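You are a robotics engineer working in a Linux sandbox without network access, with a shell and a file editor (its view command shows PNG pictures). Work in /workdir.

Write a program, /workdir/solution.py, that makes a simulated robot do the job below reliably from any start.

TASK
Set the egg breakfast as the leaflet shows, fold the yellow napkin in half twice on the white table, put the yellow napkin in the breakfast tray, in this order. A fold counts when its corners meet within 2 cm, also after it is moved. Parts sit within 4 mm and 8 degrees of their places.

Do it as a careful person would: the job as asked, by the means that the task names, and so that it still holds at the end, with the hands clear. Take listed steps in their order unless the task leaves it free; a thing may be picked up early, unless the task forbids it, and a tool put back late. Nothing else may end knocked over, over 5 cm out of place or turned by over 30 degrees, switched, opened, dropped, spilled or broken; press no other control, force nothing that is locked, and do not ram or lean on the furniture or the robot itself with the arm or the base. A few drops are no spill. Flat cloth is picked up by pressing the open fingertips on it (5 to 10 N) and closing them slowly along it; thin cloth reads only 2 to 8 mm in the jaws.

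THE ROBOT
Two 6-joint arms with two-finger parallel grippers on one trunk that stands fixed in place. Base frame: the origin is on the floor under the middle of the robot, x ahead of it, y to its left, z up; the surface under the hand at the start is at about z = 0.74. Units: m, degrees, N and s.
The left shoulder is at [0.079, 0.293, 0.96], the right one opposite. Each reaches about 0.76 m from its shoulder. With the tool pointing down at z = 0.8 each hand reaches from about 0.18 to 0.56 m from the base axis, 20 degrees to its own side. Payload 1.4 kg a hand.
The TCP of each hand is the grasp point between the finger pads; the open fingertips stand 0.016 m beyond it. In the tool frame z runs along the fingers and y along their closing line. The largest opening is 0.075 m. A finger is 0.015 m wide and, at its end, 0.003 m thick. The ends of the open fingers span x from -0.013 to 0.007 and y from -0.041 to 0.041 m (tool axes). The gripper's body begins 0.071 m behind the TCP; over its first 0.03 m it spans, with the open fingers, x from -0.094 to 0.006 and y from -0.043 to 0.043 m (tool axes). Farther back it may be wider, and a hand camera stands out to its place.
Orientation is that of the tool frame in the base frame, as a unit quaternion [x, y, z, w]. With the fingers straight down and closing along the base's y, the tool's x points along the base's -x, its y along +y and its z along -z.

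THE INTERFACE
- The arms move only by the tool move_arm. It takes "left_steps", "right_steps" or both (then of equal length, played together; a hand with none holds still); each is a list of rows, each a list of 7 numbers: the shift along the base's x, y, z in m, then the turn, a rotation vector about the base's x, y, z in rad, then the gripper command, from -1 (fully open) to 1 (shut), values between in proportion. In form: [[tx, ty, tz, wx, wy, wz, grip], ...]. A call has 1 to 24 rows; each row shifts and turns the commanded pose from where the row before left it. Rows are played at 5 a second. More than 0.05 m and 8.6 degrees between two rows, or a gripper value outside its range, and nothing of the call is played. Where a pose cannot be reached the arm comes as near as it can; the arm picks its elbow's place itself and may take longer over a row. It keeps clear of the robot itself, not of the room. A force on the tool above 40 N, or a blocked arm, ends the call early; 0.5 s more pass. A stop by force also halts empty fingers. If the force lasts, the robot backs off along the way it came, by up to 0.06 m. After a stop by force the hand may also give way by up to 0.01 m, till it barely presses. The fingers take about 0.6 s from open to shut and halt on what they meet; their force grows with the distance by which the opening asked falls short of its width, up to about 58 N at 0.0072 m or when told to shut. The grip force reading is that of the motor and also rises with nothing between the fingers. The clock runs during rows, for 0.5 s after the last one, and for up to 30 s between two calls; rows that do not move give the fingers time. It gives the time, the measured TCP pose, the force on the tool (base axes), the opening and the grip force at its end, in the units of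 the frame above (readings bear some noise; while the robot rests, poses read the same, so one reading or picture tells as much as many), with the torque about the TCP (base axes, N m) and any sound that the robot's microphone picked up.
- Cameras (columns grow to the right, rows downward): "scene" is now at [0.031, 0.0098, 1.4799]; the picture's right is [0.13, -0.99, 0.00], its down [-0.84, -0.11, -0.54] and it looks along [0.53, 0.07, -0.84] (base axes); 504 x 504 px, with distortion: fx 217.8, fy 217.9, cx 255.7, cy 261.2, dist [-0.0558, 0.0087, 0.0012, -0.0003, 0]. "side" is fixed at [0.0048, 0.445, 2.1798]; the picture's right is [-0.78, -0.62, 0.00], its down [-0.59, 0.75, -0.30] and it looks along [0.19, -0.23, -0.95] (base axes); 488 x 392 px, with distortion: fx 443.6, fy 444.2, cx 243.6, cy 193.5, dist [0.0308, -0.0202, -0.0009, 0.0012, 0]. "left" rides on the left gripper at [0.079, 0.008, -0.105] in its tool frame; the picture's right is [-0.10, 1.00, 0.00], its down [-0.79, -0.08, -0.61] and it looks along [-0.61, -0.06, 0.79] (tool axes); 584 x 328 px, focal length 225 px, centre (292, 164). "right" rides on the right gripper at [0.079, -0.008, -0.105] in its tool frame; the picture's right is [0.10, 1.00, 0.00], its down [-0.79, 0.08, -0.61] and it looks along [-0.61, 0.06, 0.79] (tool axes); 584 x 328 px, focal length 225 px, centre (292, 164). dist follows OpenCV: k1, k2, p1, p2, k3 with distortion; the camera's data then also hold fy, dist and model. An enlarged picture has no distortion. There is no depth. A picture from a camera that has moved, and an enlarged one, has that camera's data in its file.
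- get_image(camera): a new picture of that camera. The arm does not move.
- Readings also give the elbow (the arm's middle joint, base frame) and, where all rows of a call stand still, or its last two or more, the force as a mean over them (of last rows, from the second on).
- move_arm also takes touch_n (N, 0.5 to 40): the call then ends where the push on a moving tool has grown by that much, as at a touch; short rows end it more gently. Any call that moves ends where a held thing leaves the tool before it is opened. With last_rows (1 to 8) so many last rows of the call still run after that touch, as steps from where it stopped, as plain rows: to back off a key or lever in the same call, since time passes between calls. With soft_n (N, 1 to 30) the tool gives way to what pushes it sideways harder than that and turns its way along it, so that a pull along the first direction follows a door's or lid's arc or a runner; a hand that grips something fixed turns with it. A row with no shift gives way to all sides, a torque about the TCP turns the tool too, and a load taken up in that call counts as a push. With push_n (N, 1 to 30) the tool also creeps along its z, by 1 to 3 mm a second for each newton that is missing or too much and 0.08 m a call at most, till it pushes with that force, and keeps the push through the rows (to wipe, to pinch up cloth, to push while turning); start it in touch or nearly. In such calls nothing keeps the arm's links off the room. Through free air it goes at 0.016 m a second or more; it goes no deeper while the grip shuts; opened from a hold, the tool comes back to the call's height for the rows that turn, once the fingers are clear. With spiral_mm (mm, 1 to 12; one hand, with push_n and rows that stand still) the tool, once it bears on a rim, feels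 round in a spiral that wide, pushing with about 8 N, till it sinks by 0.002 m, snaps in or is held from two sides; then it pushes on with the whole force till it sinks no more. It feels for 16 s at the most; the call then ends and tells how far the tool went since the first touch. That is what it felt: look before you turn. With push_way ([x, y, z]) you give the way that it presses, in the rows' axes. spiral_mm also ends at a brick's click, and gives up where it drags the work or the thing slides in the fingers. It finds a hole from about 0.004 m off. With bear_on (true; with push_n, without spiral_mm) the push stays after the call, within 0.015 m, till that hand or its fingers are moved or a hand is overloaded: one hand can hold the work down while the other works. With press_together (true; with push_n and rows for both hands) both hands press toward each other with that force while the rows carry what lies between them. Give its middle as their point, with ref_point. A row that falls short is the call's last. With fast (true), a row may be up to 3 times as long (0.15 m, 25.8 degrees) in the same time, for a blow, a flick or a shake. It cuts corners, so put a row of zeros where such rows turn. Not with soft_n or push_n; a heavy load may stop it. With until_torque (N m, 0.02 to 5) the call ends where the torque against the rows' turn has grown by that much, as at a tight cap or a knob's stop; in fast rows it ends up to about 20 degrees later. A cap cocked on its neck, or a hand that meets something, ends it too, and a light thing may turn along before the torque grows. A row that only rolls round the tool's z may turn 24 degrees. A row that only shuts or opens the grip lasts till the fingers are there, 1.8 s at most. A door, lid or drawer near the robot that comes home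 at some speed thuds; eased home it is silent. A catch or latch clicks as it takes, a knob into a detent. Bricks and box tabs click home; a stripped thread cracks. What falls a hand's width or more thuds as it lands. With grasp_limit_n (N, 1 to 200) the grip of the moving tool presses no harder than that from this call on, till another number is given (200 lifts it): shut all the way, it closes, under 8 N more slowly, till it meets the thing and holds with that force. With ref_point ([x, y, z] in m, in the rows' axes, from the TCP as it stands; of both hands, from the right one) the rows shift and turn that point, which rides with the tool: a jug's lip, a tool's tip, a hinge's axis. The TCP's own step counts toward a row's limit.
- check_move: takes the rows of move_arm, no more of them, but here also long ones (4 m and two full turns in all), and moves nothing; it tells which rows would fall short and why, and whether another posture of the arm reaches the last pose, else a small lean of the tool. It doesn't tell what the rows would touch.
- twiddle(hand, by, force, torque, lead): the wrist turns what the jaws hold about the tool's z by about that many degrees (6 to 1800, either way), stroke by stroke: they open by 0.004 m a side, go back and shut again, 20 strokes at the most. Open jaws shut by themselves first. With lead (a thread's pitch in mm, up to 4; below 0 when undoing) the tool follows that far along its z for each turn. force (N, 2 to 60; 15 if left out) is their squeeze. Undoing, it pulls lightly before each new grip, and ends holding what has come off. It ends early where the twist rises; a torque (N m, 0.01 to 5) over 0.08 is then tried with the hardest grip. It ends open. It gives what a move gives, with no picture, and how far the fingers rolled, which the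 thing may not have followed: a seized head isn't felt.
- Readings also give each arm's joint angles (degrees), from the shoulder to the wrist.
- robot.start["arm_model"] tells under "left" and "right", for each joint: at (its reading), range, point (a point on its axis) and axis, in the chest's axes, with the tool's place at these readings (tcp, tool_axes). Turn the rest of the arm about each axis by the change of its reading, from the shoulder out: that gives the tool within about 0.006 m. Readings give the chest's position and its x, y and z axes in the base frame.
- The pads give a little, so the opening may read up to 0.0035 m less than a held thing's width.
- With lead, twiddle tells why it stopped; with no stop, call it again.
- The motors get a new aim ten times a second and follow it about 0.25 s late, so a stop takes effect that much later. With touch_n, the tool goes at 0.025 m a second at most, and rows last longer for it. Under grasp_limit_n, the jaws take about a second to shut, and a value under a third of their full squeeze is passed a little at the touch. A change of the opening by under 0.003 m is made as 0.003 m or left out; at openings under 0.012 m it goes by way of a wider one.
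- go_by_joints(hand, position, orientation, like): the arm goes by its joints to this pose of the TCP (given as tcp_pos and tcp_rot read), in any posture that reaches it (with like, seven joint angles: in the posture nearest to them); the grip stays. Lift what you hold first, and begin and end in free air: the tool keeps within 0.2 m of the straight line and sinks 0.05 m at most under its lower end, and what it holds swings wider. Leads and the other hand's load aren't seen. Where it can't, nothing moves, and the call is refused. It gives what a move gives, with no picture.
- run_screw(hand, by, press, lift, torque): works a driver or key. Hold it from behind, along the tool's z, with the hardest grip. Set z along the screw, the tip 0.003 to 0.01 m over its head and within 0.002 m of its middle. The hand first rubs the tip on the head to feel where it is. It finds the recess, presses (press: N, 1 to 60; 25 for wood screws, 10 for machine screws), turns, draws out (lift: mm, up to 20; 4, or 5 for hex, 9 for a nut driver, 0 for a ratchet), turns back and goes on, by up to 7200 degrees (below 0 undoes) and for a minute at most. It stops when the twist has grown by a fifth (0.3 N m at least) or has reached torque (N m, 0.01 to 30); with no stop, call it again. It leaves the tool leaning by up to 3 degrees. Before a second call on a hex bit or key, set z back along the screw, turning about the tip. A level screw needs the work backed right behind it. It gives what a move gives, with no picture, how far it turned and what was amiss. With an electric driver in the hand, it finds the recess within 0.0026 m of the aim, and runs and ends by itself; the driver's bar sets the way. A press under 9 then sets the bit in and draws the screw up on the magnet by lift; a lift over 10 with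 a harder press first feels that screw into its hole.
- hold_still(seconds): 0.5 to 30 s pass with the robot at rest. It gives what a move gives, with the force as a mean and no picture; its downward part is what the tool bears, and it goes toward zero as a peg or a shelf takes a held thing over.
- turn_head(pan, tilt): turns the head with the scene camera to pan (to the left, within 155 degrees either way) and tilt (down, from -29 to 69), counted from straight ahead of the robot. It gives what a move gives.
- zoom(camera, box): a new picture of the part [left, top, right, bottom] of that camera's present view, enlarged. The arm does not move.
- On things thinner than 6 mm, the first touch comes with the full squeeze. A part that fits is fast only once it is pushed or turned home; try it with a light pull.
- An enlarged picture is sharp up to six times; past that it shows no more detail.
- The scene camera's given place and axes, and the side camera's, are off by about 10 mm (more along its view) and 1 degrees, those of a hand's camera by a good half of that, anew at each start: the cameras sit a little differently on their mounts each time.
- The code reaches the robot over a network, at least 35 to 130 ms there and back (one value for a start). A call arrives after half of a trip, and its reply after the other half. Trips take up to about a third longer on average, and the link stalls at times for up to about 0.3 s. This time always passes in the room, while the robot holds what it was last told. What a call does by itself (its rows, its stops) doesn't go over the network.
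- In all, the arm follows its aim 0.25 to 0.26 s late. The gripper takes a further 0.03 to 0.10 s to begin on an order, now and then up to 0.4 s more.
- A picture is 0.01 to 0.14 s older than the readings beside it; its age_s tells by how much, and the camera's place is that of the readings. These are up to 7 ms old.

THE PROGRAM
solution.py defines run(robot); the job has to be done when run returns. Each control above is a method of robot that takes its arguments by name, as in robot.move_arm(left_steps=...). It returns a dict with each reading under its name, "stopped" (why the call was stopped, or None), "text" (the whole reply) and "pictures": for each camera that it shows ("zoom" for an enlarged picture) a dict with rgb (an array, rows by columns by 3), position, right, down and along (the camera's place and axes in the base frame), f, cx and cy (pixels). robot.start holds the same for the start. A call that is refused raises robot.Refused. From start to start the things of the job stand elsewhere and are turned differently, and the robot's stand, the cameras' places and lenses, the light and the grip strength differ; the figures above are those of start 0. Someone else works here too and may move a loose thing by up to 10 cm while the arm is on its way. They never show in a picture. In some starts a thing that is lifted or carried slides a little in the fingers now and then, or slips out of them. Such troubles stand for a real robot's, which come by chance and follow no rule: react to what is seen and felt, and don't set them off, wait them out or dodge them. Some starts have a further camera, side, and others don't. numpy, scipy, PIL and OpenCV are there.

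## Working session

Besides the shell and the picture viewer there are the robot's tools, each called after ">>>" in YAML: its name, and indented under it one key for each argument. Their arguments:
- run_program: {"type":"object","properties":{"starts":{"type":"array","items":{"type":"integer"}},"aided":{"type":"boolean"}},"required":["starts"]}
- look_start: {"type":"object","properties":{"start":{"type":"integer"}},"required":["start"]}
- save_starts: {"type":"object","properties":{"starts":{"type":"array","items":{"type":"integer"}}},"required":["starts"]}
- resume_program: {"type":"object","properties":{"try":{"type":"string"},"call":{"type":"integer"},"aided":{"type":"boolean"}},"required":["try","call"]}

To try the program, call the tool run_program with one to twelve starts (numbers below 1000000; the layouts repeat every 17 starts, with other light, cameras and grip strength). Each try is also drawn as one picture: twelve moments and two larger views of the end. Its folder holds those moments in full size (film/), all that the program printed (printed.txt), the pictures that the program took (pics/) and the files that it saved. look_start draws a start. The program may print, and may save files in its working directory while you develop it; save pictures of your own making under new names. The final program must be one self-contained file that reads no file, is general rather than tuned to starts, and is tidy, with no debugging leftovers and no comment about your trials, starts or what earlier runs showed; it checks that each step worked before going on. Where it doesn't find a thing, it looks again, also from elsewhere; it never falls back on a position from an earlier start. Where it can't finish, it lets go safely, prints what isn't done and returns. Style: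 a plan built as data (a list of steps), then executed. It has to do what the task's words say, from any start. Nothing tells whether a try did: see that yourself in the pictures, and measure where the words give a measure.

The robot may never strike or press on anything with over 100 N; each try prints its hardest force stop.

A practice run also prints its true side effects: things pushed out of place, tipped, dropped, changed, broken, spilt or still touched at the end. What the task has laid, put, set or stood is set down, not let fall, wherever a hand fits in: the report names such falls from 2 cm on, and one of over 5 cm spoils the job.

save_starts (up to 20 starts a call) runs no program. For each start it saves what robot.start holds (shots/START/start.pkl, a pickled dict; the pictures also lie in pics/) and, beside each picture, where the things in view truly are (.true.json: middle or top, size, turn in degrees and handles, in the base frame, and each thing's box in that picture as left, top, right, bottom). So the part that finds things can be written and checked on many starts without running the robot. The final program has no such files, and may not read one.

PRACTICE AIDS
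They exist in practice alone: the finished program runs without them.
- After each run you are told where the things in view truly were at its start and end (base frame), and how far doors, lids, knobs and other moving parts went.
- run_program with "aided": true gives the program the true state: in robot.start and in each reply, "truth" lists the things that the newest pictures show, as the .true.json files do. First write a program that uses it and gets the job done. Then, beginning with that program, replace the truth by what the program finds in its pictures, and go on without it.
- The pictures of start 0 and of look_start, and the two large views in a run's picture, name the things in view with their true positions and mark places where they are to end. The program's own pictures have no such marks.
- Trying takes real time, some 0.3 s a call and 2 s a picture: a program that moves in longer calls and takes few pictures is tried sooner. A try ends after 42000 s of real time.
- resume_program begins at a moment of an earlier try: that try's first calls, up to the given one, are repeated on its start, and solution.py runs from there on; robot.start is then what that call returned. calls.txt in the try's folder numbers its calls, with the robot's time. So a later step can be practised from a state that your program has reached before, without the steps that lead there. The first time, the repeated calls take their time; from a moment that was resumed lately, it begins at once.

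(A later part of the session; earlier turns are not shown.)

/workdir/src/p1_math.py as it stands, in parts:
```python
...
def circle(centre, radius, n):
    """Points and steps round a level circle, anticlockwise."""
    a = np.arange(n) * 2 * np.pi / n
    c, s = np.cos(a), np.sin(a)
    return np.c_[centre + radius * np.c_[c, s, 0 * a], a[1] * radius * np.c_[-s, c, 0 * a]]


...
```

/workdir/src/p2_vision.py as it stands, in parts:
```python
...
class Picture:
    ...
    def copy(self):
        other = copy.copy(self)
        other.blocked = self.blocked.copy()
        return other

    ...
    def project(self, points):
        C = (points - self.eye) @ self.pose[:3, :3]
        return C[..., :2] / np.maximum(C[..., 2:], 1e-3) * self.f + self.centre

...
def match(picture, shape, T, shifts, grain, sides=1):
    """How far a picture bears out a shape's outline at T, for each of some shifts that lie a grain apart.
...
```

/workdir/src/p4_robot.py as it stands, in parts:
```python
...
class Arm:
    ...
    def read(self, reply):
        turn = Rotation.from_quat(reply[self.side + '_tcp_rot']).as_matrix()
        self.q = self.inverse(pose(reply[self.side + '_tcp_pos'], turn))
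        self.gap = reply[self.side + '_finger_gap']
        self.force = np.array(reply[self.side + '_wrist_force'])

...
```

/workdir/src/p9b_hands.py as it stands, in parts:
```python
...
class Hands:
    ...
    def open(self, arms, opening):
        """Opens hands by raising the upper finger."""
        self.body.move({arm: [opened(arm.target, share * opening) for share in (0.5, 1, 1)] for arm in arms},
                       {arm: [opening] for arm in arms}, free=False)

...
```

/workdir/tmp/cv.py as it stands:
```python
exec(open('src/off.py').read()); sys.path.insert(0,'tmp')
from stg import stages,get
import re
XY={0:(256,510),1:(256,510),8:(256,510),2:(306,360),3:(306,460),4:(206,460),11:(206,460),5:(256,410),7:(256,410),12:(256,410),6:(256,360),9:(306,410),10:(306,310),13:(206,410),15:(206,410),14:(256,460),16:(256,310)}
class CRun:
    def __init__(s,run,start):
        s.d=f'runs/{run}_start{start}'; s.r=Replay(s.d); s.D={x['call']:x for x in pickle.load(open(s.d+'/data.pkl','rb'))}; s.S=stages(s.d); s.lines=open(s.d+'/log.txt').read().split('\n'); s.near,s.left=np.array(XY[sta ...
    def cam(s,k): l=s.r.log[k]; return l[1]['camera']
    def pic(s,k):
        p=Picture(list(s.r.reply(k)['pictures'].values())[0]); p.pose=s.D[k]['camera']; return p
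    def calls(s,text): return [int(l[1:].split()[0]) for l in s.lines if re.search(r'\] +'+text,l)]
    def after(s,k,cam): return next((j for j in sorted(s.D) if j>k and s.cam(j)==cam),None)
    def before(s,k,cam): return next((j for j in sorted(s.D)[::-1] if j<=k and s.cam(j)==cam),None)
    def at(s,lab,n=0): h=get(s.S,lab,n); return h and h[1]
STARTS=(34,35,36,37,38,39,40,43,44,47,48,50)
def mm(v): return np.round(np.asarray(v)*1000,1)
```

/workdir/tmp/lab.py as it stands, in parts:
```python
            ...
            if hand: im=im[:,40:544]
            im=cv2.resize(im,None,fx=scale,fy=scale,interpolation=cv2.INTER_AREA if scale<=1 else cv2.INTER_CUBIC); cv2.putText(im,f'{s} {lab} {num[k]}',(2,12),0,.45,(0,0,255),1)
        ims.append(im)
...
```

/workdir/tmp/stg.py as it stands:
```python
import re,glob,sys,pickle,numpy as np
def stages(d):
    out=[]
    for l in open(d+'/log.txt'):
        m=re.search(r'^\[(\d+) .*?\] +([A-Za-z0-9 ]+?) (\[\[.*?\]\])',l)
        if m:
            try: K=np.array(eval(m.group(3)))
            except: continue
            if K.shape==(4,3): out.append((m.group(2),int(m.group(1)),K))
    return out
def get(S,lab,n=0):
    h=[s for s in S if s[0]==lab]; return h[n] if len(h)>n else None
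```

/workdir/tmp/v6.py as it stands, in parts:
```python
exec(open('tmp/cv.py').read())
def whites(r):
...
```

View /workdir/tmp/m.png

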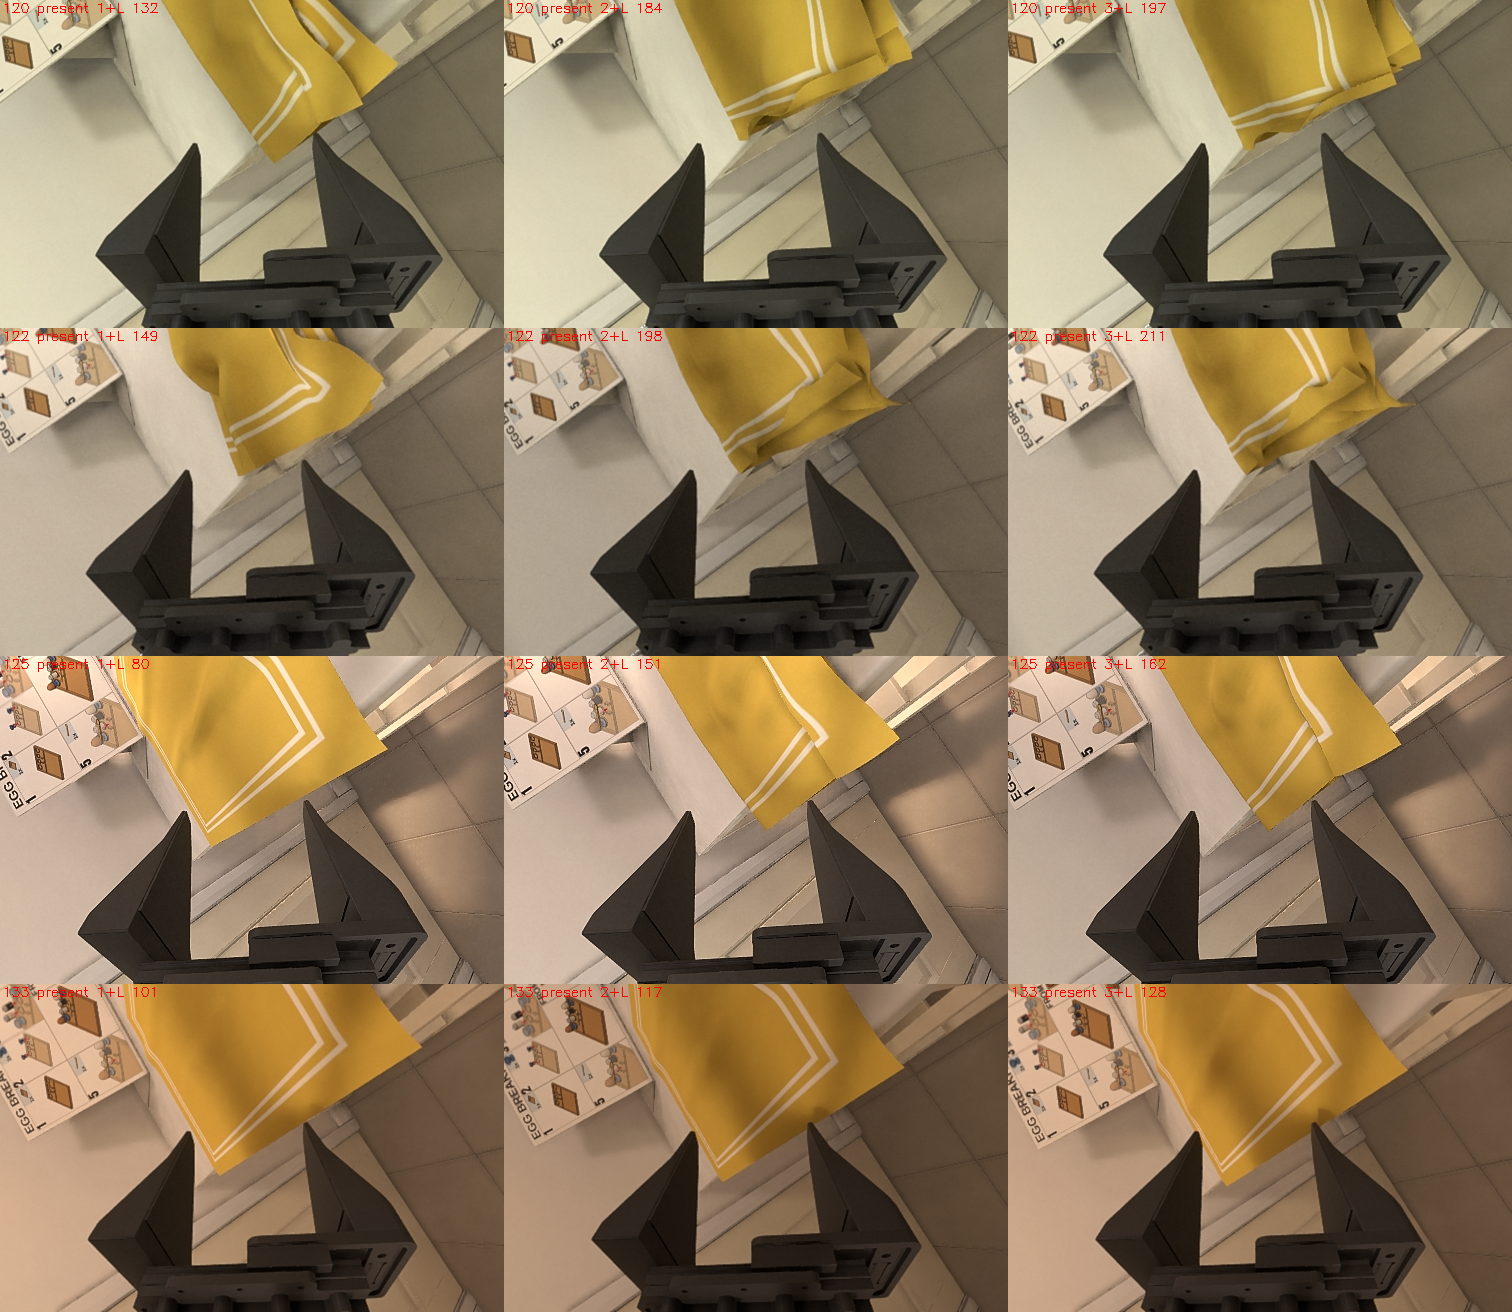

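```bash
cd /workdir && python3 tmp/lab.py 028 0.75 4 "hang 0,fold 0,fold 1+L,fold 1+R" 120 122 125 133
```

```text
(no output)
```

View /workdir/tmp/m.png

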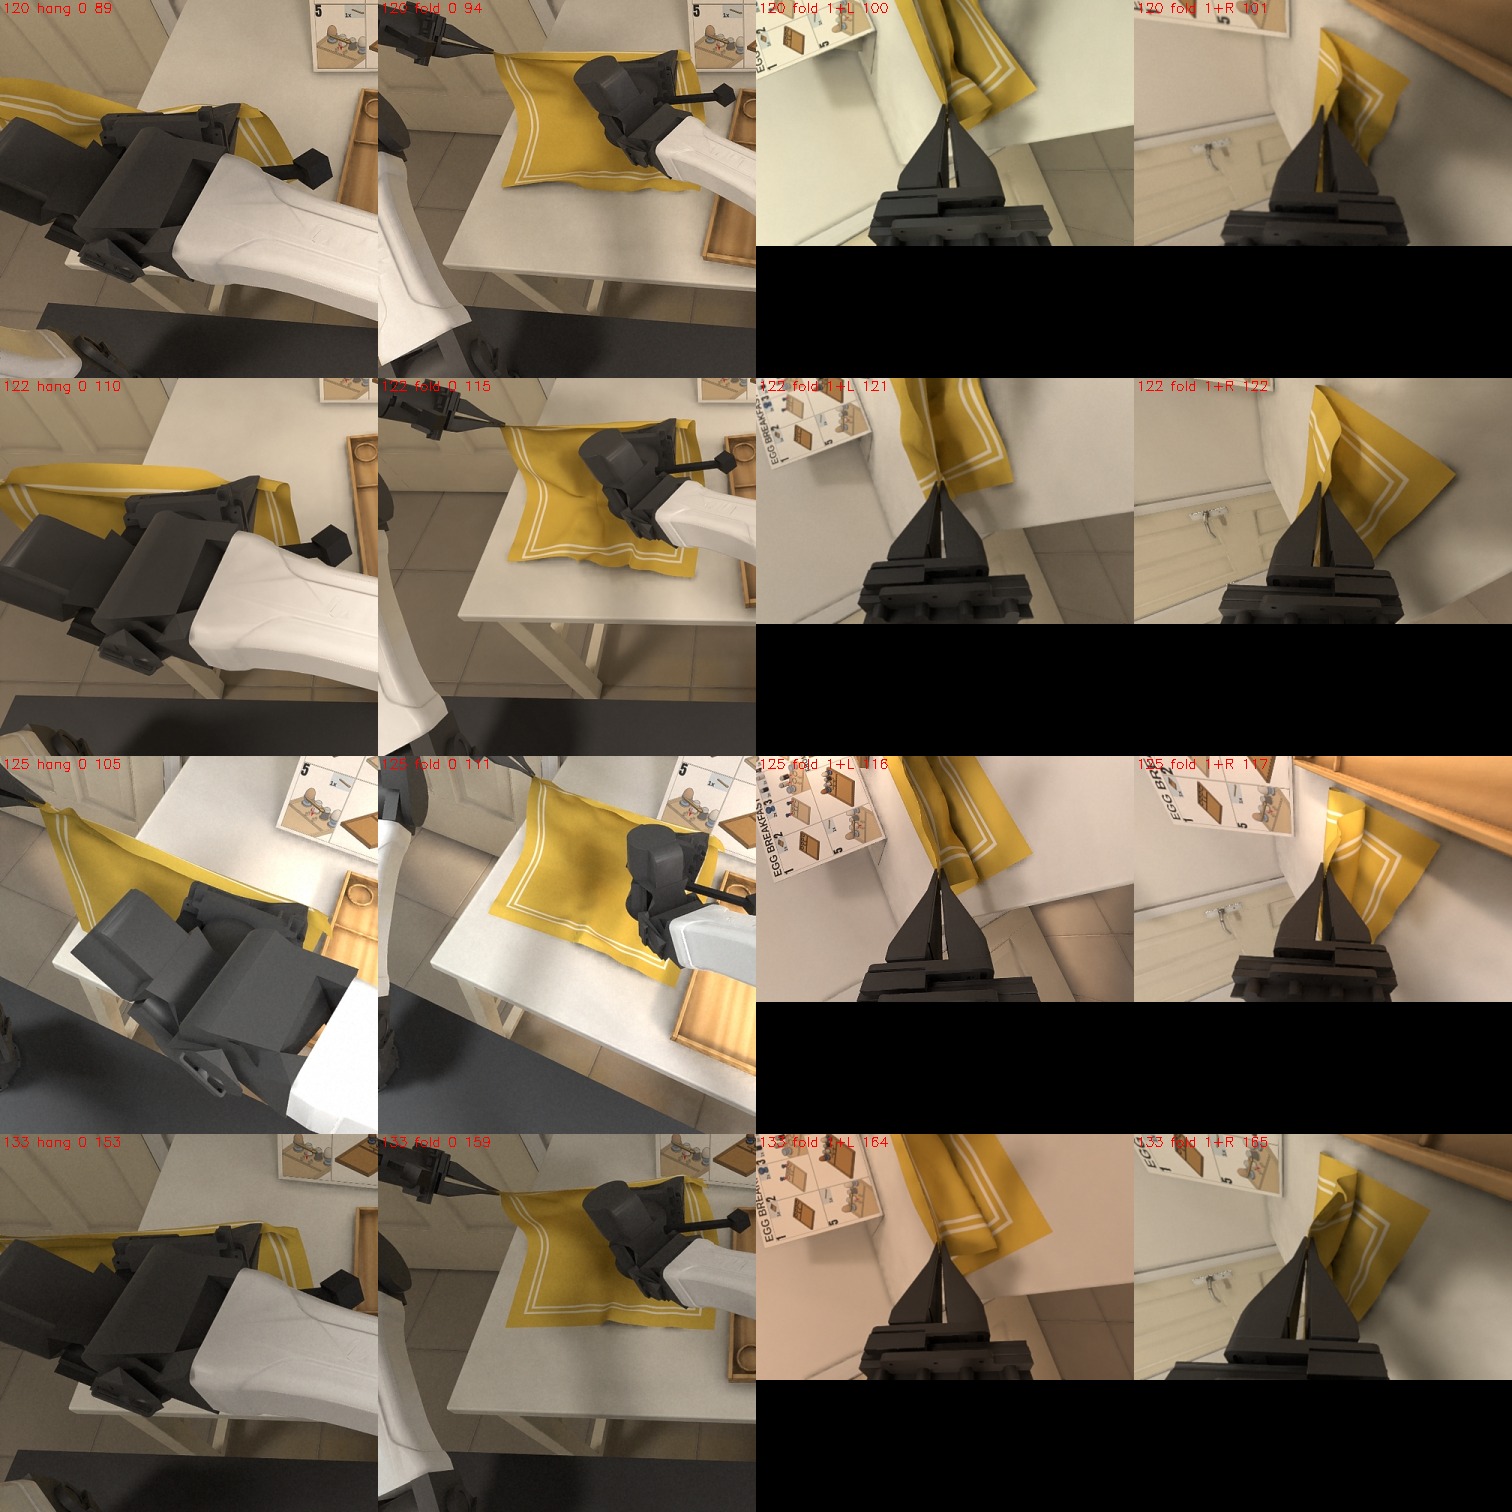

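```bash
cd /workdir && cat > tmp/ov.py <<'EOF'
# python3 tmp/ov.py RUN half scale cols start:label[+L|+R|<L]:corner ...   crop round a true corner, with true corners drawn
exec(open('tmp/cv.py').read())
run,half,scale,cols=sys.argv[1],int(sys.argv[2]),float(sys.argv[3]),int(sys.argv[4]); ims=[]; R={}
for spec in sys.argv[5:]:
  ss,labs,i=spec.split(':')
  for s in ss.split(','):
   for lab in labs.split(','):
    r=R.setdefault(s,None) or CRun(run,int(s)); R[s]=r
    m=re.match(r'([^+<]+)(?:([+<])([LRS]))?$',lab); name,way,hand=m.groups(); hit=r.calls(re.escape(name)+r' \[\[') or r.calls(re.escape(name))
    im=np.zeros((int(2*half*scale),)*2+(3,),np.uint8)
    if hit:
        k=hit[0]
        if hand: k=(r.after if way=='+' else r.before)(k,dict(L='left',R='right',S='scene')[hand])
        if k in r.D:
            p=r.pic(k); K=r.D[k]['K']; px=p.project(K); c=px[[int(j) for j in i]].mean(0)
            M=np.array([[scale,0,(half-c[0])*scale],[0,scale,(half-c[1])*scale]]); im=cv2.warpAffine(p.rgb[...,::-1].copy(),M,im.shape[:2],flags=cv2.INTER_CUBIC)
            for j,q in enumerate(px):
                q=tuple(int(v) for v in M@np.r_[q,1]); cv2.circle(im,q,3,[(0,0,255),(255,0,0),(0,160,0),(255,0,255)][j],1); cv2.putText(im,str(j),(q[0]+4,q[1]-3),0,.4,[(0,0,255),(255,0,0),(0,160,0),(255,0,255)][j],1)
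    cv2.putText(im,f'{s} {lab}',(2,12),0,.45,(0,0,255),1); ims.append(im)
while len(ims)%cols: ims.append(0*ims[0])
cv2.imwrite('tmp/m.png',np.vstack([np.hstack(ims[i:i+cols]) for i in range(0,len(ims),cols)]))
EOF
python3 tmp/ov.py 028 70 2.4 4 "120,122,125:fold 0,fold 1+L,FOLD 1,present 1+L:1" && echo ok
```

```text
ok
```

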